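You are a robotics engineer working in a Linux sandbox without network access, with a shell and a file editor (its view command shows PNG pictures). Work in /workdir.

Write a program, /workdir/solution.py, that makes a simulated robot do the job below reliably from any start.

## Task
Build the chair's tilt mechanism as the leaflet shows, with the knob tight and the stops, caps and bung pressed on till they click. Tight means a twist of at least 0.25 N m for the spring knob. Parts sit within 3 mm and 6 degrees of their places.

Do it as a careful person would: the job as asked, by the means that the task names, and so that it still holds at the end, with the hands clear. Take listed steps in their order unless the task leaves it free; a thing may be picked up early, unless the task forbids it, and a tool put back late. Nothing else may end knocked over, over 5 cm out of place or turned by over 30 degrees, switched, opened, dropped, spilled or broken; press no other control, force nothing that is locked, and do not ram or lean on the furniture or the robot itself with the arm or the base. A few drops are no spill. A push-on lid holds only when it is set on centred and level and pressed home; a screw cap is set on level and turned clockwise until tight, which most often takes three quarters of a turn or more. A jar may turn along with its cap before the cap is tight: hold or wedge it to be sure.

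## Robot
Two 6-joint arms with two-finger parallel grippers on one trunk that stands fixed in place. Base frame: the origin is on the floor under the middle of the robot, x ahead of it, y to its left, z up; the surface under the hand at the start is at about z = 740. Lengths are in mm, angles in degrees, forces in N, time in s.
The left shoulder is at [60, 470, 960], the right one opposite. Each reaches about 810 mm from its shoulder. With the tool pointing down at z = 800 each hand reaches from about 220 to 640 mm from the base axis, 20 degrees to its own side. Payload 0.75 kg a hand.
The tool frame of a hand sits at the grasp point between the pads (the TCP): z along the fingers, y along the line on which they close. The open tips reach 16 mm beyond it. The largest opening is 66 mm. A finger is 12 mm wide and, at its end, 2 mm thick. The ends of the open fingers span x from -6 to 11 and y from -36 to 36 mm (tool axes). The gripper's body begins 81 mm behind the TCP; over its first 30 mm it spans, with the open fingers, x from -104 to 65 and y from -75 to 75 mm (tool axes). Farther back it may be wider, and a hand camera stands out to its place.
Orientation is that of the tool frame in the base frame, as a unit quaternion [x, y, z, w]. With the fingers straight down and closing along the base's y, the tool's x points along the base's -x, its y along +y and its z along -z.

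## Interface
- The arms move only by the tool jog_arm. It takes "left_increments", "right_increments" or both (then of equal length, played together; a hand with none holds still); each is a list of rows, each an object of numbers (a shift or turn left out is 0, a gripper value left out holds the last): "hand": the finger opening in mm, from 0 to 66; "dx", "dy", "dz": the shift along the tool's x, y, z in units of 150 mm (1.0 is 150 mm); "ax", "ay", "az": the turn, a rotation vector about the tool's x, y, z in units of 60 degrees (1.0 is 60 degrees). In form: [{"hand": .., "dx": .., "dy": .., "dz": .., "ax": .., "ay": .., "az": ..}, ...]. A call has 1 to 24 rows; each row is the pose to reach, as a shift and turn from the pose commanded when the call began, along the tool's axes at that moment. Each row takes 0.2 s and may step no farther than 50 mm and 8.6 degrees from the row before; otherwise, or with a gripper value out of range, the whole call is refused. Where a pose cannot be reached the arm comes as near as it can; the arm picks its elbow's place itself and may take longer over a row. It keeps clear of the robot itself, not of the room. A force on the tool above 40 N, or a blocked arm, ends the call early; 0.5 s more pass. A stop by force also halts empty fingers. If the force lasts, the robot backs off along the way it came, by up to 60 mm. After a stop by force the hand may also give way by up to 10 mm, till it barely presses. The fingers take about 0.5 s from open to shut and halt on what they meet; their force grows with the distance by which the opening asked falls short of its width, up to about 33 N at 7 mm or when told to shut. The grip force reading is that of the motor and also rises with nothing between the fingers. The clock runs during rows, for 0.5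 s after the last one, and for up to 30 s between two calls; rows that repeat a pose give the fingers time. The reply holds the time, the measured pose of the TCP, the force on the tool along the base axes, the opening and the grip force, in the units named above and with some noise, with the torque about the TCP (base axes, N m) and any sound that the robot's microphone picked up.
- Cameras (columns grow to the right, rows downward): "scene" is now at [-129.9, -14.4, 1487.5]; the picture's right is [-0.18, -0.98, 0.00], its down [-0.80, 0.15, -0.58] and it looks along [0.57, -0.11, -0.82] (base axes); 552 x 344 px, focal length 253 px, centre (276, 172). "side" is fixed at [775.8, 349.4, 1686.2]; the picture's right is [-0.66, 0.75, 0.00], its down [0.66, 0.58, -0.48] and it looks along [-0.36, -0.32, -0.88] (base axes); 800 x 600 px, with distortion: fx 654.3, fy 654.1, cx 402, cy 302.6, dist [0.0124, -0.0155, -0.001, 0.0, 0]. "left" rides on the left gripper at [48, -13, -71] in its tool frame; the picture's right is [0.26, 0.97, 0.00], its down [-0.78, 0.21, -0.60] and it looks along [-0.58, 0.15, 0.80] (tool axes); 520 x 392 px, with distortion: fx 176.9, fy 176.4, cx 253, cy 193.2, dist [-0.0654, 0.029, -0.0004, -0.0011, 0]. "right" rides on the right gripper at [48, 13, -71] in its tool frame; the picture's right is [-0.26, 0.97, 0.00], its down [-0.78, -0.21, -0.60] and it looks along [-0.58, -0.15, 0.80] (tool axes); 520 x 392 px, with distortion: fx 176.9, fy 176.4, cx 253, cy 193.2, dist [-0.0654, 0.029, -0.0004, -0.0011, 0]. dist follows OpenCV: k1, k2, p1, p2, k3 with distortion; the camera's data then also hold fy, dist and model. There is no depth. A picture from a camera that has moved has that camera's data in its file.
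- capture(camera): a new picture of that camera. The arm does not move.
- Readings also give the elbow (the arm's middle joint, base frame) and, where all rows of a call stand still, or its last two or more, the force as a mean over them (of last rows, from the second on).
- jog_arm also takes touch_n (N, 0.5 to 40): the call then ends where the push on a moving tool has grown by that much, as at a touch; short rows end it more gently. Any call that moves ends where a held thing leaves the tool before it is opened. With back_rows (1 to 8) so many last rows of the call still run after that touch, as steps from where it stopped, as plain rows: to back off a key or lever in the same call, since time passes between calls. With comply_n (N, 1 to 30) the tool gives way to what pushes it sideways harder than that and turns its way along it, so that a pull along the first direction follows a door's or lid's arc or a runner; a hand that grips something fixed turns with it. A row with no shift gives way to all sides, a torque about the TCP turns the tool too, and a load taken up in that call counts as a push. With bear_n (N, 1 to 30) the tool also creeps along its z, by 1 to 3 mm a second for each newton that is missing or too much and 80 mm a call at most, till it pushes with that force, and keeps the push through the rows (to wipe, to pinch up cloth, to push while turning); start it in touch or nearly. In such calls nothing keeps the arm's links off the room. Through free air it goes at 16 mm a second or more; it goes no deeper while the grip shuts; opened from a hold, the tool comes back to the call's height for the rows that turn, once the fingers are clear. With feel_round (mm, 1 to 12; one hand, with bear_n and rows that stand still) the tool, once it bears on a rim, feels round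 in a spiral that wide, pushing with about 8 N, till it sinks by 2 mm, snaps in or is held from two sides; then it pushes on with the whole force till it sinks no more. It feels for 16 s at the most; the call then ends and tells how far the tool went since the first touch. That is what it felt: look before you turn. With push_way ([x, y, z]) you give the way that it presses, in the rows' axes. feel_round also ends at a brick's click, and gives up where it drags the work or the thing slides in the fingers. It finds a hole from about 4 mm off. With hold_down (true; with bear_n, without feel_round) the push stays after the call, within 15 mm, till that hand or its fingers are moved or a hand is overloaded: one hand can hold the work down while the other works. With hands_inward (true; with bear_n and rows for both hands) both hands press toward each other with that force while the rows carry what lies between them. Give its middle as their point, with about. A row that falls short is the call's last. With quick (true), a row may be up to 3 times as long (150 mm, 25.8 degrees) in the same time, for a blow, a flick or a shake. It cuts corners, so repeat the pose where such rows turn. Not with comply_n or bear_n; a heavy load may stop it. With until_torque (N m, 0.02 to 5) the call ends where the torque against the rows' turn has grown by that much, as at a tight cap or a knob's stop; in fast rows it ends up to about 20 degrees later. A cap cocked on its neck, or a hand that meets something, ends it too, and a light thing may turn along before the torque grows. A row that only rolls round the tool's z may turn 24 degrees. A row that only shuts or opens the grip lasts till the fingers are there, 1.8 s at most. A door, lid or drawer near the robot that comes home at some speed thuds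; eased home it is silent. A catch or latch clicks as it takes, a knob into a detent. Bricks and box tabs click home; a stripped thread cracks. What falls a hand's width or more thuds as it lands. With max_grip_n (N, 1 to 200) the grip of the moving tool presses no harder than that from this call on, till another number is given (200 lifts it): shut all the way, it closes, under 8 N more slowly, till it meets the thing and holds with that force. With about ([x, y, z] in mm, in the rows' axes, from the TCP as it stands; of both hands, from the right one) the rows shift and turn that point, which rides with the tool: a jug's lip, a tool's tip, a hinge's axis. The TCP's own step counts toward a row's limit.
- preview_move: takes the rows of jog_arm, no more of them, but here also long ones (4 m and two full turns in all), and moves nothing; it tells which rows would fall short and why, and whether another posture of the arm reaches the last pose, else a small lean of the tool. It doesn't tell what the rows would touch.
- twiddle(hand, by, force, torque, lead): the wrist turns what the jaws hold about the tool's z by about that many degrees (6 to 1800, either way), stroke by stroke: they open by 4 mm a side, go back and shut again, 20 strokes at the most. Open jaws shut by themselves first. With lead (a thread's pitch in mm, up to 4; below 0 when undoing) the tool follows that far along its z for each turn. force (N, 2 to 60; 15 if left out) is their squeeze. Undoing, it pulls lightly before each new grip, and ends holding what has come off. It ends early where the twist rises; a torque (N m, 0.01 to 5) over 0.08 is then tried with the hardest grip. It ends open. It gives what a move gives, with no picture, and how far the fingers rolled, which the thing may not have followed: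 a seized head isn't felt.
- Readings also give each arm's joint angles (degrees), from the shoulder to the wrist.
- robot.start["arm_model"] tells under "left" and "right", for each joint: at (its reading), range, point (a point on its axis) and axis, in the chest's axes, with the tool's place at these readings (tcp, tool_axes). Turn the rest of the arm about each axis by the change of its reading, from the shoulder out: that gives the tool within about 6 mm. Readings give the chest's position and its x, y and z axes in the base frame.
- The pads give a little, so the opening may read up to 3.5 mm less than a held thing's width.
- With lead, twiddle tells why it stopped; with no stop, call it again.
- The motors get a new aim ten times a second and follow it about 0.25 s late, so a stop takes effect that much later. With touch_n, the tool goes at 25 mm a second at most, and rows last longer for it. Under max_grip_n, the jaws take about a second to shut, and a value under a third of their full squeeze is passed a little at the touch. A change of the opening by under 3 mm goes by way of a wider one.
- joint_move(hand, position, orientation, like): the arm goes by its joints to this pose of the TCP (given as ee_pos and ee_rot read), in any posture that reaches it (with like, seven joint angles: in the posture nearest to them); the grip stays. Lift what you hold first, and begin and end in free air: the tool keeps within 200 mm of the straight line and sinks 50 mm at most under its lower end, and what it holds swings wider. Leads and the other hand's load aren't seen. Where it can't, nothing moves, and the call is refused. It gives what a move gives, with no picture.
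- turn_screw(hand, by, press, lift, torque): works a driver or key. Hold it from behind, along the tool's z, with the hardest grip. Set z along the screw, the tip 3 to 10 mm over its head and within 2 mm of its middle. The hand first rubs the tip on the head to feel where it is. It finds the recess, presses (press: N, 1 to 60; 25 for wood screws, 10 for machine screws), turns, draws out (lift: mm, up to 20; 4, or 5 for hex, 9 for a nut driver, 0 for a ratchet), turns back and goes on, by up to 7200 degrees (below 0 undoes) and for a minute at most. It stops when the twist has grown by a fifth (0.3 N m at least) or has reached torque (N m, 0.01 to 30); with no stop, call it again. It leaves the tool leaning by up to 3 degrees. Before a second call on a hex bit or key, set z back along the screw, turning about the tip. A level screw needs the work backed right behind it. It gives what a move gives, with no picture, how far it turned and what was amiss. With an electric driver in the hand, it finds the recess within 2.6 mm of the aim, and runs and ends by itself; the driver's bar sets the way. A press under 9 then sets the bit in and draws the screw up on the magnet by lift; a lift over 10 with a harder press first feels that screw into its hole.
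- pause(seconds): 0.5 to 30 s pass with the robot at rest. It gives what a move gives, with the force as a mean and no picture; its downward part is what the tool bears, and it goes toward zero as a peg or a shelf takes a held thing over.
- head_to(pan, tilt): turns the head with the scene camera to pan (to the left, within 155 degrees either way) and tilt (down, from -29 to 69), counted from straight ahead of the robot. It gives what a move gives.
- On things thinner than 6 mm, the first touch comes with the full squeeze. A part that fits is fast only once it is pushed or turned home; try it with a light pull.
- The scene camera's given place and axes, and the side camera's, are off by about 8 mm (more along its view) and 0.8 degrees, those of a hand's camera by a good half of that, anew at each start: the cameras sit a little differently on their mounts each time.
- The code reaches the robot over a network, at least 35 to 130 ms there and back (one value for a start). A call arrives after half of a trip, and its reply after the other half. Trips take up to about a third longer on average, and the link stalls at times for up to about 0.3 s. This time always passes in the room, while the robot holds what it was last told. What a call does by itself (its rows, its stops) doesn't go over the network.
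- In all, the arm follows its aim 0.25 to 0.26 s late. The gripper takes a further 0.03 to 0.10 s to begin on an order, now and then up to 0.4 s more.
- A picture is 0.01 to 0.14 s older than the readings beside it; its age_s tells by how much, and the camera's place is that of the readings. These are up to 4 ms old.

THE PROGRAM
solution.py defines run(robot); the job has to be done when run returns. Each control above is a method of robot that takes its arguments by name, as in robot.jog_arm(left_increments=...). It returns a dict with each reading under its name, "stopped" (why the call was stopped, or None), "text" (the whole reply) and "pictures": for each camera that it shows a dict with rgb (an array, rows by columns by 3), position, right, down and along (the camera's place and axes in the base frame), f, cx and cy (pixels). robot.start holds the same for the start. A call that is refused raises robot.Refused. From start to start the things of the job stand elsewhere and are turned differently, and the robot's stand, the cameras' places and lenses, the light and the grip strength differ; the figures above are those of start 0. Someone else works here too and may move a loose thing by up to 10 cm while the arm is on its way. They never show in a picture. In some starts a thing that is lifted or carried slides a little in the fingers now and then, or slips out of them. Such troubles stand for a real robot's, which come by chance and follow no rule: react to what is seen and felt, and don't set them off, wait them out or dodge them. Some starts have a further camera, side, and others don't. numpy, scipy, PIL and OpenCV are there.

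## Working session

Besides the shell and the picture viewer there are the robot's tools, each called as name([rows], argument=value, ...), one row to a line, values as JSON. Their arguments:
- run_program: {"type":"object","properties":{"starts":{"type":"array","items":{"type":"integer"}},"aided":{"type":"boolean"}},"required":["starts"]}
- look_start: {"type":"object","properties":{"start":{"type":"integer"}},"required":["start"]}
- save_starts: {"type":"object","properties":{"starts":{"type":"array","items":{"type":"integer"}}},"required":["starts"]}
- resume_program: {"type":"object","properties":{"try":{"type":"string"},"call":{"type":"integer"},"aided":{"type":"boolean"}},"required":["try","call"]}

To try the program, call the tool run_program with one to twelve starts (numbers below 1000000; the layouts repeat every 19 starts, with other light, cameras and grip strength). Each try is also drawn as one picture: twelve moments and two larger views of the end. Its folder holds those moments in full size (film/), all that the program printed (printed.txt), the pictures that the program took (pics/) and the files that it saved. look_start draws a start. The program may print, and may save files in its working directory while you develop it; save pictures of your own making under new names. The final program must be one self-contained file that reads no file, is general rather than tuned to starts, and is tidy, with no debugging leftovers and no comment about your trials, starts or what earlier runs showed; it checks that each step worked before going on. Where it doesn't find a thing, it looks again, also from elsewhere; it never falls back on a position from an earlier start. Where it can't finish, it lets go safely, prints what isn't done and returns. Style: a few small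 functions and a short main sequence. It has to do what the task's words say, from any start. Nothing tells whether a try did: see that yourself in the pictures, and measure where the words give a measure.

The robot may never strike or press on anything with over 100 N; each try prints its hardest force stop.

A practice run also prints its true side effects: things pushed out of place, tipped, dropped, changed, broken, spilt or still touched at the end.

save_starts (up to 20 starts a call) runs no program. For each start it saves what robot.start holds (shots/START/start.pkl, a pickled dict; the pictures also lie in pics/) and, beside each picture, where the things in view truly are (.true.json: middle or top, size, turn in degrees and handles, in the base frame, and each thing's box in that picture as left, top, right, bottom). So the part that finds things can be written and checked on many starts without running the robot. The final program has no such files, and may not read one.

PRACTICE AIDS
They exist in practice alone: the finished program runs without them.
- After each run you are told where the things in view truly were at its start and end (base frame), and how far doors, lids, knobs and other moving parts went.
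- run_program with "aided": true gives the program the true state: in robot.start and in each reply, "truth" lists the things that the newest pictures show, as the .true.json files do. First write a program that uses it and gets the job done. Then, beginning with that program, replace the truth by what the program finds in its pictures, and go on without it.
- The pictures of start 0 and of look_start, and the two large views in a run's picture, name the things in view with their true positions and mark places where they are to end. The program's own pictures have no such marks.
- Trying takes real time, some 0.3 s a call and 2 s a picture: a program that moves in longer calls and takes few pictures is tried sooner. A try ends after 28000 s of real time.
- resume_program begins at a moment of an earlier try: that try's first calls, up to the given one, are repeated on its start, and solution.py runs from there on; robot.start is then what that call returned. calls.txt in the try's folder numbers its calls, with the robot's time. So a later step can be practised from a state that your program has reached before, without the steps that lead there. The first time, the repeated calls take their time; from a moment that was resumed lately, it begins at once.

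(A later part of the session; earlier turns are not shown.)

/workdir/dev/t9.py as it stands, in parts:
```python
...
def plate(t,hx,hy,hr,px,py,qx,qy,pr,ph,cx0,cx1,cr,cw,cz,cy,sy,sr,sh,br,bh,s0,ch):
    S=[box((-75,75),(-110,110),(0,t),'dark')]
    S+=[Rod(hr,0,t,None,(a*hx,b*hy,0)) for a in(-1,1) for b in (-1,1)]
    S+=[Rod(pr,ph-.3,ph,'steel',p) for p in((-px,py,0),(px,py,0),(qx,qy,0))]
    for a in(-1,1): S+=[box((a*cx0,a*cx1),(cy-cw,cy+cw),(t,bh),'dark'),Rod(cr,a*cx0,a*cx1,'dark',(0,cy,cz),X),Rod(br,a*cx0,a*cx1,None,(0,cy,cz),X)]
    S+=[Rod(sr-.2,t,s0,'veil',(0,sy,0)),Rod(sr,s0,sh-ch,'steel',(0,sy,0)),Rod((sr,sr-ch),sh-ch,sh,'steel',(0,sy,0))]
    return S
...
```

run_program(starts=[165,166,167,168,169,170,171,175,177,179,180,181])

```text
start 165: the program ran to its end; ended at 1691 s after 1066 calls; force stops 0; side effects: none; picture: runs/051_start165/film.png
truly, at the start (base frame, mm): cheek plate middle [516.0, -8.0, 786.0], turned 1.0 degrees; socket rocker middle [559.0, 299.0, 785.0], turned -3.0 degrees; pivot bush middle [388.0, 286.0, 776.0], turned 87.0 degrees; pivot bush middle [395.0, -263.0, 776.0], turned 90.0 degrees; pivot pin middle [320.0, -333.0, 776.0], turned -25.0 degrees; paddle lever middle [315.0, 312.0, 776.0], turned -55.0 degrees; spring seat middle [470.0, -260.0, 766.0], turned -90.0 degrees; tension spring middle [375.0, -180.0, 762.0], turned -137.0 degrees; thrust washer middle [470.0, -402.0, 764.0], turned -90.0 degrees; tilt stop middle [362.0, 333.0, 758.0], turned -64.0 degrees; tilt stop middle [330.0, 496.0, 746.0], turned -94.0 degrees; tilt stop middle [332.0, -22.0, 746.0], turned 136.0 degrees; pin cap middle [393.0, 369.0, 776.0], turned 5.0 degrees; lever cap middle [395.0, -349.0, 776.0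], turned 63.0 degrees; spring knob middle [473.0, -475.0, 756.0], turned 48.0 degrees; socket bung middle [350.0, -85.0, 752.0], turned -123.0 degrees
truly, at the end (base frame, mm): cheek plate middle [351.0, -55.0, 786.0], turned -86.0 degrees; socket rocker middle [358.0, -55.0, 781.0], turned -85.0 degrees; pivot bush middle [338.0, -13.0, 770.0], turned 80.0 degrees; pivot bush middle [344.0, -99.0, 770.0], turned -3.0 degrees; pivot pin middle [341.0, -58.0, 769.0], turned 108.0 degrees; paddle lever middle [285.0, -5.0, 769.0], turned -83.0 degrees; spring seat middle [396.0, -52.0, 770.0], turned 109.0 degrees; tension spring middle [396.0, -53.0, 792.0], turned 61.0 degrees; thrust washer middle [397.0, -52.0, 816.0], turned 32.0 degrees; tilt stop middle [280.0, -79.0, 750.0], turned 64.0 degrees; tilt stop middle [441.0, -61.0, 750.0], turned 32.0 degrees; tilt stop middle [277.0, -41.0, 750.0], turned -130.0 degrees; pin cap middle [336.0, 7.0, 769.0], turned 153.0 degrees; lever cap middle [292.0, -100.0, 771.0], turned -57.0 degrees; spring knob middle [396.0, -52.0, 835.0], turned -27.0 degrees; socket bung middle [289.0, -61.0, 807.0], turned 154.0 degrees
Trouble: the right arm was stopped: stopped in row 8 (right hand): the held thing left the tool; the commanded pose is now the measured one
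Trouble: the knob was not gripped well
The mechanism is built.

start 166: the program ran to its end; ended at 1666 s after 1065 calls; force stops 0; side effects: none; picture: runs/051_start166/film.png
truly, at the start (base frame, mm): cheek plate middle [413.0, -197.0, 786.0], turned 0.0 degrees; socket rocker middle [565.0, 220.0, 785.0], turned 0.0 degrees; pivot bush middle [395.0, 198.0, 776.0], turned 90.0 degrees; pivot bush middle [395.0, -363.0, 776.0], turned 90.0 degrees; pivot pin middle [320.0, -433.0, 776.0], turned -27.0 degrees; paddle lever middle [320.0, 221.0, 776.0], turned -51.0 degrees; spring seat middle [470.0, -360.0, 766.0], turned -90.0 degrees; tension spring middle [411.0, -530.0, 774.0], turned 111.0 degrees; thrust washer middle [470.0, -502.0, 764.0], turned -90.0 degrees; tilt stop middle [488.0, 374.0, 749.0], turned -159.0 degrees; tilt stop middle [281.0, 76.0, 746.0], turned -154.0 degrees; tilt stop middle [433.0, 64.0, 746.0], turned 104.0 degrees; pin cap middle [395.0, 281.0, 776.0], turned 8.0 degrees; lever cap middle [395.0, -449.0, 776.0], turned 64.0 degrees; spring knob middle [572.0, -442.0, 768.0], turned 152.0 degrees; socket bung middle [592.0, -348.0, 764.0], turned 110.0 degrees
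truly, at the end (base frame, mm): cheek plate middle [379.0, -128.0, 786.0], turned -89.0 degrees; socket rocker middle [387.0, -128.0, 781.0], turned -88.0 degrees; pivot bush middle [369.0, -85.0, 770.0], turned 79.0 degrees; pivot bush middle [370.0, -170.0, 770.0], turned -136.0 degrees; pivot pin middle [370.0, -130.0, 769.0], turned 58.0 degrees; paddle lever middle [317.0, -73.0, 769.0], turned -86.0 degrees; spring seat middle [425.0, -127.0, 770.0], turned -74.0 degrees; tension spring middle [424.0, -126.0, 792.0], turned 79.0 degrees; thrust washer middle [425.0, -127.0, 816.0], turned -60.0 degrees; tilt stop middle [470.0, -139.0, 750.0], turned -6.0 degrees; tilt stop middle [308.0, -147.0, 750.0], turned 133.0 degrees; tilt stop middle [307.0, -109.0, 750.0], turned 104.0 degrees; pin cap middle [368.0, -64.0, 769.0], turned 39.0 degrees; lever cap middle [318.0, -169.0, 771.0], turned -157.0 degrees; spring knob middle [425.0, -127.0, 835.0], turned 9.0 degrees; socket bung middle [318.0, -130.0, 807.0], turned -9.0 degrees
The mechanism is built.

start 167: the program ran to its end; ended at 1599 s after 1027 calls; force stops 0; side effects: none; picture: runs/051_start167/film.png
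truly, at the start (base frame, mm): cheek plate middle [410.0, -15.0, 786.0], turned -90.0 degrees; socket rocker middle [549.0, 329.0, 785.0], turned -1.0 degrees; pivot bush middle [379.0, 311.0, 776.0], turned 89.0 degrees; pivot bush middle [345.0, -263.0, 776.0], turned 90.0 degrees; pivot pin middle [270.0, -333.0, 776.0], turned -25.0 degrees; paddle lever middle [304.0, 334.0, 776.0], turned -53.0 degrees; spring seat middle [420.0, -260.0, 766.0], turned -90.0 degrees; tension spring middle [585.0, -368.0, 762.0], turned 125.0 degrees; thrust washer middle [420.0, -402.0, 764.0], turned -90.0 degrees; tilt stop middle [341.0, 334.0, 758.0], turned -4.0 degrees; tilt stop middle [429.0, 98.0, 746.0], turned 40.0 degrees; tilt stop middle [361.0, 174.0, 746.0], turned -120.0 degrees; pin cap middle [381.0, 394.0, 776.0], turned 7.0 degrees; lever cap middle [345.0, -349.0, 776.0], turned 63.0 degrees; spring knob middle [312.0, -188.0, 756.0], turned -89.0 degrees; socket bung middle [497.0, -452.0, 752.0], turned 45.0 degrees
truly, at the end (base frame, mm): cheek plate middle [339.0, -35.0, 786.0], turned -91.0 degrees; socket rocker middle [347.0, -35.0, 781.0], turned -90.0 degrees; pivot bush middle [330.0, 8.0, 770.0], turned 13.0 degrees; pivot bush middle [329.0, -77.0, 770.0], turned -1.0 degrees; pivot pin middle [330.0, -36.0, 769.0], turned 70.0 degrees; paddle lever middle [279.0, 21.0, 769.0], turned -87.0 degrees; spring seat middle [385.0, -36.0, 770.0], turned 150.0 degrees; tension spring middle [386.0, -36.0, 792.0], turned 94.0 degrees; thrust washer middle [385.0, -35.0, 816.0], turned 149.0 degrees; tilt stop middle [429.0, -48.0, 750.0], turned 116.0 degrees; tilt stop middle [268.0, -14.0, 750.0], turned -32.0 degrees; tilt stop middle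 [267.0, -52.0, 750.0], turned -16.0 degrees; pin cap middle [331.0, 29.0, 769.0], turned 7.0 degrees; lever cap middle [277.0, -74.0, 771.0], turned -177.0 degrees; spring knob middle [385.0, -35.0, 835.0], turned 78.0 degrees; socket bung middle [278.0, -35.0, 807.0], turned -164.0 degrees
Trouble: the plate was not found
The mechanism is built.

start 168: the program ran to its end; ended at 1420 s after 915 calls; force stops 0; side effects: none; picture: runs/051_start168/film.png
truly, at the start (base frame, mm): cheek plate middle [426.0, -62.0, 786.0], turned 178.0 degrees; socket rocker middle [558.0, 242.0, 785.0], turned -9.0 degrees; pivot bush middle [386.0, 246.0, 776.0], turned 81.0 degrees; pivot bush middle [381.0, -304.0, 776.0], turned 89.0 degrees; pivot pin middle [305.0, -372.0, 776.0], turned -27.0 degrees; paddle lever middle [316.0, 279.0, 776.0], turned -61.0 degrees; spring seat middle [456.0, -303.0, 766.0], turned -91.0 degrees; tension spring middle [524.0, -528.0, 762.0], turned 5.0 degrees; thrust washer middle [453.0, -445.0, 764.0], turned -91.0 degrees; tilt stop middle [292.0, 45.0, 746.0], turned -53.0 degrees; tilt stop middle [570.0, -23.0, 746.0], turned 149.0 degrees; tilt stop middle [577.0, -137.0, 746.0], turned -125.0 degrees; pin cap middle [399.0, 328.0, 776.0], turned 0.0 degrees; lever cap middle [379.0, -390.0, 776.0], turned 62.0 degrees; spring knob middle [591.0, -462.0, 766.0], turned 96.0 degrees; socket bung middle [585.0, -329.0, 764.0], turned -112.0 degrees
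truly, at the end (base frame, mm): cheek plate middle [363.0, -75.0, 786.0], turned -92.0 degrees; socket rocker middle [370.0, -75.0, 781.0], turned -90.0 degrees; pivot bush middle [354.0, -32.0, 770.0], turned 89.0 degrees; pivot bush middle [352.0, -118.0, 770.0], turned -5.0 degrees; pivot pin middle [353.0, -77.0, 769.0], turned 104.0 degrees; paddle lever middle [302.0, -19.0, 769.0], turned -89.0 degrees; spring seat middle [408.0, -77.0, 770.0], turned -63.0 degrees; tension spring middle [408.0, -77.0, 792.0], turned -43.0 degrees; thrust washer middle [408.0, -76.0, 816.0], turned 133.0 degrees; tilt stop middle [291.0, -54.0, 750.0], turned -103.0 degrees; tilt stop middle [290.0, -92.0, 750.0], turned -167.0 degrees; tilt stop middle [452.0, -89.0, 750.0], turned -65.0 degrees; pin cap middle [354.0, -11.0, 769.0], turned 141.0 degrees; lever cap middle [301.0, -114.0, 771.0], turned -97.0 degrees; spring knob middle [409.0, -76.0, 835.0], turned -64.0 degrees; socket bung middle [301.0, -75.0, 807.0], turned 82.0 degrees
The mechanism is built.

start 169: the program ran to its end; ended at 1692 s after 1072 calls; force stops 0; side effects: none; picture: runs/051_start169/film.png
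truly, at the start (base frame, mm): cheek plate middle [476.0, -82.0, 786.0], turned 90.0 degrees; socket rocker middle [565.0, 320.0, 785.0], turned 0.0 degrees; pivot bush middle [395.0, 298.0, 776.0], turned 90.0 degrees; pivot bush middle [395.0, -263.0, 776.0], turned 90.0 degrees; pivot pin middle [320.0, -333.0, 776.0], turned -25.0 degrees; paddle lever middle [320.0, 320.0, 776.0], turned -52.0 degrees; spring seat middle [470.0, -260.0, 766.0], turned -90.0 degrees; tension spring middle [440.0, -192.0, 762.0], turned -94.0 degrees; thrust washer middle [470.0, -402.0, 764.0], turned -90.0 degrees; tilt stop middle [410.0, 471.0, 746.0], turned -30.0 degrees; tilt stop middle [656.0, 347.0, 746.0], turned -67.0 degrees; tilt stop middle [596.0, 190.0, 749.0], turned 177.0 degrees; pin cap middle [395.0, 381.0, 776.0], turned 8.0 degrees; lever cap middle [395.0, -349.0, 776.0], turned 63.0 degrees; spring knob middle [657.0, -347.0, 756.0], turned -36.0 degrees; socket bung middle [388.0, -462.0, 756.0], turned -142.0 degrees
truly, at the end (base frame, mm): cheek plate middle [351.0, -56.0, 786.0], turned -90.0 degrees; socket rocker middle [359.0, -56.0, 781.0], turned -89.0 degrees; pivot bush middle [341.0, -13.0, 770.0], turned 53.0 degrees; pivot bush middle [341.0, -98.0, 770.0], turned 2.0 degrees; pivot pin middle [341.0, -58.0, 769.0], turned 103.0 degrees; paddle lever middle [290.0, -1.0, 769.0], turned -86.0 degrees; spring seat middle [397.0, -56.0, 770.0], turned 75.0 degrees; tension spring middle [397.0, -56.0, 792.0], turned 75.0 degrees; thrust washer middle [397.0, -55.0, 816.0], turned 106.0 degrees; tilt stop middle [279.0, -75.0, 750.0], turned 31.0 degrees; tilt stop middle [441.0, -68.0, 750.0], turned -95.0 degrees; tilt stop middle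 [279.0, -37.0, 750.0], turned -91.0 degrees; pin cap middle [341.0, 8.0, 769.0], turned 68.0 degrees; lever cap middle [290.0, -96.0, 771.0], turned -72.0 degrees; spring knob middle [397.0, -56.0, 835.0], turned 107.0 degrees; socket bung middle [290.0, -57.0, 807.0], turned 165.0 degrees
Trouble: the right arm was stopped: stopped in row 1 (right hand): the held thing left the tool; the commanded pose is now the measured one
The mechanism is built.

start 170: the program ran to its end; ended at 1596 s after 1026 calls; force stops 0; side effects: none; picture: runs/051_start170/film.png
truly, at the start (base frame, mm): cheek plate middle [514.0, -40.0, 786.0], turned 171.0 degrees; socket rocker middle [565.0, 220.0, 785.0], turned 0.0 degrees; pivot bush middle [395.0, 198.0, 776.0], turned 90.0 degrees; pivot bush middle [376.0, -346.0, 776.0], turned 98.0 degrees; pivot pin middle [311.0, -425.0, 776.0], turned -16.0 degrees; paddle lever middle [320.0, 220.0, 776.0], turned -52.0 degrees; spring seat middle [450.0, -333.0, 766.0], turned -82.0 degrees; tension spring middle [533.0, -203.0, 762.0], turned 167.0 degrees; thrust washer middle [469.0, -474.0, 764.0], turned -82.0 degrees; tilt stop middle [373.0, 34.0, 746.0], turned -152.0 degrees; tilt stop middle [419.0, 113.0, 758.0], turned -17.0 degrees; tilt stop middle [671.0, 223.0, 746.0], turned -158.0 degrees; pin cap middle [395.0, 281.0, 776.0], turned 8.0 degrees; lever cap middle [387.0, -432.0, 776.0], turned 70.0 degrees; spring knob middle [309.0, -298.0, 763.0], turned 65.0 degrees; socket bung middle [466.0, -585.0, 752.0], turned -31.0 degrees
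truly, at the end (base frame, mm): cheek plate middle [367.0, -125.0, 786.0], turned -91.0 degrees; socket rocker middle [375.0, -125.0, 781.0], turned -90.0 degrees; pivot bush middle [358.0, -82.0, 770.0], turned 106.0 degrees; pivot bush middle [357.0, -168.0, 770.0], turned -1.0 degrees; pivot pin middle [358.0, -127.0, 769.0], turned 98.0 degrees; paddle lever middle [307.0, -69.0, 769.0], turned -88.0 degrees; spring seat middle [413.0, -127.0, 770.0], turned 74.0 degrees; tension spring middle [413.0, -127.0, 792.0], turned 90.0 degrees; thrust washer middle [413.0, -126.0, 816.0], turned 14.0 degrees; tilt stop middle [295.0, -142.0, 750.0], turned -92.0 degrees; tilt stop middle [296.0, -104.0, 750.0], turned 12.0 degrees; tilt stop middle [457.0, -139.0, 750.0], turned -44.0 degrees; pin cap middle [359.0, -61.0, 769.0], turned 136.0 degrees; lever cap middle [305.0, -165.0, 771.0], turned -89.0 degrees; spring knob middle [413.0, -126.0, 835.0], turned -173.0 degrees; socket bung middle [306.0, -125.0, 807.0], turned -18.0 degrees
The mechanism is built.

start 171: the program ran to its end; ended at 1658 s after 1012 calls; force stops 0; side effects: none; picture: runs/051_start171/film.png
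truly, at the start (base frame, mm): cheek plate middle [520.0, -39.0, 786.0], turned 151.0 degrees; socket rocker middle [615.0, 270.0, 785.0], turned 0.0 degrees; pivot bush middle [445.0, 248.0, 776.0], turned 90.0 degrees; pivot bush middle [414.0, -308.0, 776.0], turned 88.0 degrees; pivot pin middle [337.0, -375.0, 776.0], turned -25.0 degrees; paddle lever middle [370.0, 270.0, 776.0], turned -52.0 degrees; spring seat middle [489.0, -307.0, 766.0], turned -92.0 degrees; tension spring middle [324.0, -524.0, 755.0], turned -177.0 degrees; thrust washer middle [485.0, -449.0, 764.0], turned -92.0 degrees; tilt stop middle [496.0, 266.0, 758.0], turned 14.0 degrees; tilt stop middle [424.0, 177.0, 758.0], turned -50.0 degrees; tilt stop middle [530.0, 132.0, 746.0], turned -143.0 degrees; pin cap middle [445.0, 331.0, 776.0], turned 8.0 degrees; lever cap middle [411.0, -394.0, 776.0], turned 61.0 degrees; spring knob middle [570.0, -261.0, 764.0], turned 2.0 degrees; socket bung middle [435.0, -251.0, 752.0], turned -88.0 degrees
truly, at the end (base frame, mm): cheek plate middle [378.0, -90.0, 786.0], turned -93.0 degrees; socket rocker middle [385.0, -91.0, 781.0], turned -92.0 degrees; pivot bush middle [370.0, -47.0, 770.0], turned 91.0 degrees; pivot bush middle [366.0, -133.0, 770.0], turned 2.0 degrees; pivot pin middle [368.0, -92.0, 769.0], turned 87.0 degrees; paddle lever middle [319.0, -33.0, 769.0], turned -89.0 degrees; spring seat middle [423.0, -93.0, 770.0], turned 12.0 degrees; tension spring middle [423.0, -93.0, 792.0], turned -168.0 degrees; thrust washer middle [424.0, -93.0, 816.0], turned -93.0 degrees; tilt stop middle [467.0, -107.0, 750.0], turned 177.0 degrees; tilt stop middle [307.0, -68.0, 750.0], turned 67.0 degrees; tilt stop middle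 [305.0, -106.0, 750.0], turned -147.0 degrees; pin cap middle [371.0, -27.0, 769.0], turned 8.0 degrees; lever cap middle [315.0, -128.0, 771.0], turned -116.0 degrees; spring knob middle [424.0, -93.0, 835.0], turned 102.0 degrees; socket bung middle [316.0, -89.0, 807.0], turned -106.0 degrees
The mechanism is built.

start 175: the program ran to its end; ended at 1540 s after 973 calls; force stops 0; side effects: none; picture: runs/051_start175/film.png
truly, at the start (base frame, mm): cheek plate middle [362.0, -168.0, 786.0], turned 84.0 degrees; socket rocker middle [517.0, 269.0, 785.0], turned -3.0 degrees; pivot bush middle [346.0, 258.0, 776.0], turned 86.0 degrees; pivot bush middle [345.0, -313.0, 776.0], turned 90.0 degrees; pivot pin middle [270.0, -383.0, 776.0], turned -26.0 degrees; paddle lever middle [272.0, 284.0, 776.0], turned -55.0 degrees; spring seat middle [420.0, -310.0, 766.0], turned -90.0 degrees; tension spring middle [538.0, -204.0, 762.0], turned -95.0 degrees; thrust washer middle [420.0, -452.0, 764.0], turned -90.0 degrees; tilt stop middle [436.0, 120.0, 746.0], turned -118.0 degrees; tilt stop middle [479.0, 425.0, 749.0], turned 105.0 degrees; tilt stop middle [466.0, 28.0, 746.0], turned -127.0 degrees; pin cap middle [351.0, 341.0, 776.0], turned 5.0 degrees; lever cap middle [345.0, -399.0, 776.0], turned 64.0 degrees; spring knob middle [523.0, -465.0, 768.0], turned -132.0 degrees; socket bung middle [531.0, -285.0, 764.0], turned 122.0 degrees
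truly, at the end (base frame, mm): cheek plate middle [374.0, -74.0, 786.0], turned -93.0 degrees; socket rocker middle [381.0, -75.0, 781.0], turned -93.0 degrees; pivot bush middle [366.0, -30.0, 770.0], turned 128.0 degrees; pivot bush middle [361.0, -116.0, 770.0], turned 177.0 degrees; pivot pin middle [364.0, -75.0, 769.0], turned 106.0 degrees; paddle lever middle [316.0, -15.0, 769.0], turned -89.0 degrees; spring seat middle [419.0, -77.0, 770.0], turned -169.0 degrees; tension spring middle [419.0, -78.0, 792.0], turned -54.0 degrees; thrust washer middle [420.0, -76.0, 816.0], turned 147.0 degrees; tilt stop middle [301.0, -89.0, 750.0], turned -123.0 degrees; tilt stop middle [463.0, -91.0, 750.0], turned -114.0 degrees; tilt stop middle [303.0, -51.0, 750.0], turned -93.0 degrees; pin cap middle [368.0, -10.0, 769.0], turned 56.0 degrees; lever cap middle [310.0, -111.0, 771.0], turned -138.0 degrees; spring knob middle [420.0, -77.0, 835.0], turned -64.0 degrees; socket bung middle [312.0, -71.0, 807.0], turned 103.0 degrees
The mechanism is built.

start 177: the program ran to its end; ended at 1363 s after 913 calls; force stops 0; side effects: none; picture: runs/051_start177/film.png
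truly, at the start (base frame, mm): cheek plate middle [389.0, -43.0, 786.0], turned -179.0 degrees; socket rocker middle [565.0, 383.0, 785.0], turned 11.0 degrees; pivot bush middle [403.0, 329.0, 776.0], turned 101.0 degrees; pivot bush middle [395.0, -263.0, 776.0], turned 90.0 degrees; pivot pin middle [320.0, -333.0, 776.0], turned -25.0 degrees; paddle lever middle [325.0, 336.0, 776.0], turned -41.0 degrees; spring seat middle [470.0, -260.0, 766.0], turned -90.0 degrees; tension spring middle [618.0, -351.0, 762.0], turned 25.0 degrees; thrust washer middle [470.0, -402.0, 764.0], turned -90.0 degrees; tilt stop middle [503.0, 115.0, 746.0], turned 114.0 degrees; tilt stop middle [568.0, 118.0, 746.0], turned -68.0 degrees; tilt stop middle [591.0, 31.0, 746.0], turned -103.0 degrees; pin cap middle [387.0, 410.0, 776.0], turned 19.0 degrees; lever cap middle [395.0, -349.0, 776.0], turned 63.0 degrees; spring knob middle [413.0, -465.0, 756.0], turned 23.0 degrees; socket bung middle [568.0, -454.0, 752.0], turned 65.0 degrees
truly, at the end (base frame, mm): cheek plate middle [358.0, -67.0, 786.0], turned -93.0 degrees; socket rocker middle [366.0, -67.0, 781.0], turned -92.0 degrees; pivot bush middle [350.0, -24.0, 770.0], turned 18.0 degrees; pivot bush middle [347.0, -110.0, 770.0], turned 4.0 degrees; pivot pin middle [349.0, -69.0, 769.0], turned 94.0 degrees; paddle lever middle [299.0, -9.0, 769.0], turned -90.0 degrees; spring seat middle [404.0, -69.0, 770.0], turned -167.0 degrees; tension spring middle [405.0, -69.0, 792.0], turned 142.0 degrees; thrust washer middle [405.0, -69.0, 816.0], turned 43.0 degrees; tilt stop middle [287.0, -45.0, 750.0], turned 52.0 degrees; tilt stop middle [448.0, -83.0, 750.0], turned -176.0 degrees; tilt stop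 middle [286.0, -83.0, 750.0], turned -150.0 degrees; pin cap middle [351.0, -3.0, 769.0], turned 4.0 degrees; lever cap middle [295.0, -105.0, 771.0], turned -106.0 degrees; spring knob middle [404.0, -69.0, 835.0], turned 63.0 degrees; socket bung middle [297.0, -66.0, 807.0], turned 2.0 degrees
The mechanism is built.

start 179: the program ran to its end; ended at 1552 s after 1001 calls; force stops 0; side effects: none; picture: runs/051_start179/film.png
truly, at the start (base frame, mm): cheek plate middle [425.0, 63.0, 786.0], turned -178.0 degrees; socket rocker middle [589.0, 337.0, 785.0], turned -1.0 degrees; pivot bush middle [419.0, 317.0, 776.0], turned 89.0 degrees; pivot bush middle [441.0, -257.0, 776.0], turned 87.0 degrees; pivot pin middle [363.0, -323.0, 776.0], turned -27.0 degrees; paddle lever middle [344.0, 340.0, 776.0], turned -53.0 degrees; spring seat middle [516.0, -258.0, 766.0], turned -93.0 degrees; tension spring middle [356.0, -175.0, 762.0], turned -73.0 degrees; thrust washer middle [509.0, -400.0, 764.0], turned -93.0 degrees; tilt stop middle [678.0, 364.0, 746.0], turned 54.0 degrees; tilt stop middle [673.0, 244.0, 746.0], turned 64.0 degrees; tilt stop middle [389.0, 363.0, 758.0], turned 11.0 degrees; pin cap middle [420.0, 400.0, 776.0], turned 8.0 degrees; lever cap middle [437.0, -343.0, 776.0], turned 60.0 degrees; spring knob middle [439.0, -130.0, 756.0], turned 49.0 degrees; socket bung middle [620.0, -231.0, 764.0], turned 129.0 degrees
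truly, at the end (base frame, mm): cheek plate middle [410.0, -111.0, 786.0], turned -91.0 degrees; socket rocker middle [417.0, -112.0, 781.0], turned -90.0 degrees; pivot bush middle [401.0, -68.0, 770.0], turned 94.0 degrees; pivot bush middle [399.0, -154.0, 770.0], turned -3.0 degrees; pivot pin middle [400.0, -113.0, 769.0], turned 84.0 degrees; paddle lever middle [349.0, -55.0, 769.0], turned -88.0 degrees; spring seat middle [455.0, -113.0, 770.0], turned -166.0 degrees; tension spring middle [455.0, -112.0, 792.0], turned 31.0 degrees; thrust washer middle [455.0, -113.0, 816.0], turned -16.0 degrees; tilt stop middle [499.0, -126.0, 750.0], turned 4.0 degrees; tilt stop middle [337.0, -129.0, 750.0], turned 15.0 degrees; tilt stop middle [338.0, -91.0, 750.0], turned 57.0 degrees; pin cap middle [401.0, -48.0, 769.0], turned 160.0 degrees; lever cap middle [347.0, -151.0, 771.0], turned -148.0 degrees; spring knob middle [456.0, -113.0, 835.0], turned -27.0 degrees; socket bung middle [348.0, -112.0, 807.0], turned -68.0 degrees
Trouble: the spring is not where it was
The mechanism is built.

start 180: the program ran to its end; ended at 1697 s after 1030 calls; force stops 0; side effects: none; picture: runs/051_start180/film.png
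truly, at the start (base frame, mm): cheek plate middle [532.0, -7.0, 786.0], turned 67.0 degrees; socket rocker middle [607.0, 258.0, 785.0], turned -5.0 degrees; pivot bush middle [435.0, 251.0, 776.0], turned 85.0 degrees; pivot bush middle [445.0, -313.0, 776.0], turned 90.0 degrees; pivot pin middle [370.0, -383.0, 776.0], turned -24.0 degrees; paddle lever middle [363.0, 280.0, 776.0], turned -57.0 degrees; spring seat middle [520.0, -310.0, 766.0], turned -90.0 degrees; tension spring middle [693.0, -394.0, 755.0], turned -88.0 degrees; thrust washer middle [520.0, -452.0, 764.0], turned -90.0 degrees; tilt stop middle [711.0, 256.0, 746.0], turned 78.0 degrees; tilt stop middle [462.0, 215.0, 758.0], turned -91.0 degrees; tilt stop middle [341.0, -113.0, 746.0], turned -57.0 degrees; pin cap middle [443.0, 334.0, 776.0], turned 3.0 degrees; lever cap middle [445.0, -399.0, 776.0], turned 63.0 degrees; spring knob middle [404.0, -224.0, 756.0], turned 51.0 degrees; socket bung middle [613.0, -285.0, 764.0], turned 100.0 degrees
truly, at the end (base frame, mm): cheek plate middle [410.0, -111.0, 786.0], turned -93.0 degrees; socket rocker middle [418.0, -112.0, 781.0], turned -92.0 degrees; pivot bush middle [402.0, -68.0, 770.0], turned 34.0 degrees; pivot bush middle [398.0, -154.0, 770.0], turned -3.0 degrees; pivot pin middle [400.0, -113.0, 769.0], turned 84.0 degrees; paddle lever middle [351.0, -54.0, 769.0], turned -90.0 degrees; spring seat middle [455.0, -114.0, 770.0], turned -138.0 degrees; tension spring middle [456.0, -113.0, 792.0], turned 27.0 degrees; thrust washer middle [455.0, -114.0, 816.0], turned 12.0 degrees; tilt stop middle [499.0, -128.0, 750.0], turned 75.0 degrees; tilt stop middle [339.0, -89.0, 750.0], turned 87.0 degrees; tilt stop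 middle [337.0, -127.0, 750.0], turned 43.0 degrees; pin cap middle [403.0, -48.0, 769.0], turned 26.0 degrees; lever cap middle [347.0, -149.0, 771.0], turned -160.0 degrees; spring knob middle [456.0, -114.0, 835.0], turned -21.0 degrees; socket bung middle [349.0, -110.0, 807.0], turned -76.0 degrees
Trouble: the plate is not to be seen
The mechanism is built.

start 181: the program ran to its end; ended at 1625 s after 1025 calls; force stops 0; side effects: none; picture: runs/051_start181/film.png
truly, at the start (base frame, mm): cheek plate middle [416.0, -83.0, 786.0], turned 106.0 degrees; socket rocker middle [534.0, 342.0, 785.0], turned 0.0 degrees; pivot bush middle [364.0, 321.0, 776.0], turned 90.0 degrees; pivot bush middle [395.0, -263.0, 776.0], turned 90.0 degrees; pivot pin middle [320.0, -332.0, 776.0], turned -21.0 degrees; paddle lever middle [289.0, 343.0, 776.0], turned -53.0 degrees; spring seat middle [470.0, -260.0, 766.0], turned -90.0 degrees; tension spring middle [342.0, -231.0, 774.0], turned -81.0 degrees; thrust washer middle [470.0, -402.0, 764.0], turned -90.0 degrees; tilt stop middle [340.0, 96.0, 746.0], turned 69.0 degrees; tilt stop middle [592.0, 180.0, 746.0], turned 141.0 degrees; tilt stop middle [298.0, 173.0, 746.0], turned -119.0 degrees; pin cap middle [364.0, 404.0, 776.0], turned 8.0 degrees; lever cap middle [395.0, -349.0, 776.0], turned 62.0 degrees; spring knob middle [371.0, -467.0, 756.0], turned -77.0 degrees; socket bung middle [583.0, -82.0, 752.0], turned 110.0 degrees
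truly, at the end (base frame, mm): cheek plate middle [349.0, -51.0, 786.0], turned -92.0 degrees; socket rocker middle [357.0, -51.0, 781.0], turned -90.0 degrees; pivot bush middle [340.0, -8.0, 770.0], turned 89.0 degrees; pivot bush middle [338.0, -94.0, 770.0], turned -4.0 degrees; pivot pin middle [339.0, -53.0, 769.0], turned 109.0 degrees; paddle lever middle [289.0, 6.0, 769.0], turned -89.0 degrees; spring seat middle [394.0, -53.0, 770.0], turned -62.0 degrees; tension spring middle [394.0, -53.0, 792.0], turned -63.0 degrees; thrust washer middle [395.0, -53.0, 816.0], turned -166.0 degrees; tilt stop middle [278.0, -30.0, 750.0], turned 144.0 degrees; tilt stop middle [277.0, -68.0, 750.0], turned 82.0 degrees; tilt stop middle [439.0, -66.0, 750.0], turned 14.0 degrees; pin cap middle [341.0, 13.0, 769.0], turned 157.0 degrees; lever cap middle [286.0, -90.0, 771.0], turned -111.0 degrees; spring knob middle [395.0, -52.0, 835.0], turned -47.0 degrees; socket bung middle [288.0, -51.0, 807.0], turned -163.0 degrees
The mechanism is built.
```

```bash
cd /workdir; cp solution.py sol_051.py; cp -r src src_051; cat > tmp/meas.py <<'E'
import numpy as np
# plate(x,y,yaw); rocker, bush, bush, pin, lever, seat, spring, washer, stop x3, pin cap, lever cap, knob, bung
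D={165:"351 -55 -86 358 -55 338 -13 344 -99 341 -58 285 -5 396 -52 396 -53 397 -52 280 -79 441 -61 277 -41 336 7 292 -100 396 -52 289 -61",
166:"379 -128 -89 387 -128 369 -85 370 -170 370 -130 317 -73 425 -127 424 -126 425 -127 470 -139 308 -147 307 -109 368 -64 318 -169 425 -127 318 -130",
167:"339 -35 -91 347 -35 330 8 329 -77 330 -36 279 21 385 -36 386 -36 385 -35 429 -48 268 -14 267 -52 331 29 277 -74 385 -35 278 -35",
168:"363 -75 -92 370 -75 354 -32 352 -118 353 -77 302 -19 408 -77 408 -77 408 -76 291 -54 290 -92 452 -89 354 -11 301 -114 409 -76 301 -75",
169:"351 -56 -90 359 -56 341 -13 341 -98 341 -58 290 -1 397 -56 397 -56 397 -55 279 -75 441 -68 279 -37 341 8 290 -96 397 -56 290 -57",
170:"367 -125 -91 375 -125 358 -82 357 -168 358 -127 307 -69 413 -127 413 -127 413 -126 295 -142 296 -104 457 -139 359 -61 305 -165 413 -126 306 -125",
171:"378 -90 -93 385 -91 370 -47 366 -133 368 -92 319 -33 423 -93 423 -93 424 -93 467 -107 307 -68 305 -106 371 -27 315 -128 424 -93 316 -89",
175:"374 -74 -93 381 -75 366 -30 361 -116 364 -75 316 -15 419 -77 419 -78 420 -76 301 -89 463 -91 303 -51 368 -10 310 -111 420 -77 312 -71",
177:"358 -67 -93 366 -67 350 -24 347 -110 349 -69 299 -9 404 -69 405 -69 405 -69 287 -45 448 -83 286 -83 351 -3 295 -105 404 -69 297 -66",
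179:"410 -111 -91 417 -112 401 -68 399 -154 400 -113 349 -55 455 -113 455 -112 455 -113 499 -126 337 -129 338 -91 401 -48 347 -151 456 -113 348 -112",
180:"410 -111 -93 418 -112 402 -68 398 -154 400 -113 351 -54 455 -114 456 -113 455 -114 499 -128 339 -89 337 -127 403 -48 347 -149 456 -114 349 -110",
181:"349 -51 -92 357 -51 340 -8 338 -94 339 -53 289 6 394 -53 394 -53 395 -53 278 -30 277 -68 439 -66 341 13 286 -90 395 -52 288 -51"}
N="rocker bushL bushR pin lever seat spring washer stopA stopB stopC pincap levercap knob bung".split()
R=[]
for k,s in D.items():
    v=np.array(s.split(),float);a=np.radians(v[2]);P=(v[3:].reshape(-1,2)-v[:2])@np.array([[np.cos(a),-np.sin(a)],[np.sin(a),np.cos(a)]])
    P[8:11]=P[8:11][np.argsort(P[8:11,0])];R.append(P)
R=np.array(R)
for i,n in enumerate(N): print('%-9s'%n,R[:,i].mean(0).round(1),'largest spread %.1f'%np.linalg.norm(R[:,i]-R[:,i].mean(0),axis=1).max())
E
python tmp/meas.py
```

```text
rocker    [0.2 7.6] largest spread 0.9
bushL     [-42.8 -10. ] largest spread 0.9
bushR     [43.  -9.7] largest spread 1.1
pin       [ 2.1 -9.6] largest spread 1.2
lever     [-54.8 -61.7] largest spread 1.6
seat      [ 0.4 45.5] largest spread 1.0
spring    [ 0.3 45.6] largest spread 1.6
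washer    [-0.  45.9] largest spread 1.5
stopA     [-19. -72.] largest spread 1.3
stopB     [12.1 90. ] largest spread 1.5
stopC     [ 19.1 -71.9] largest spread 1.4
pincap    [-63.4 -10. ] largest spread 1.2
levercap  [ 40.8 -61.4] largest spread 1.0
knob      [ 0.1 46. ] largest spread 1.1
bung      [  1.6 -61.4] largest spread 1.5
```

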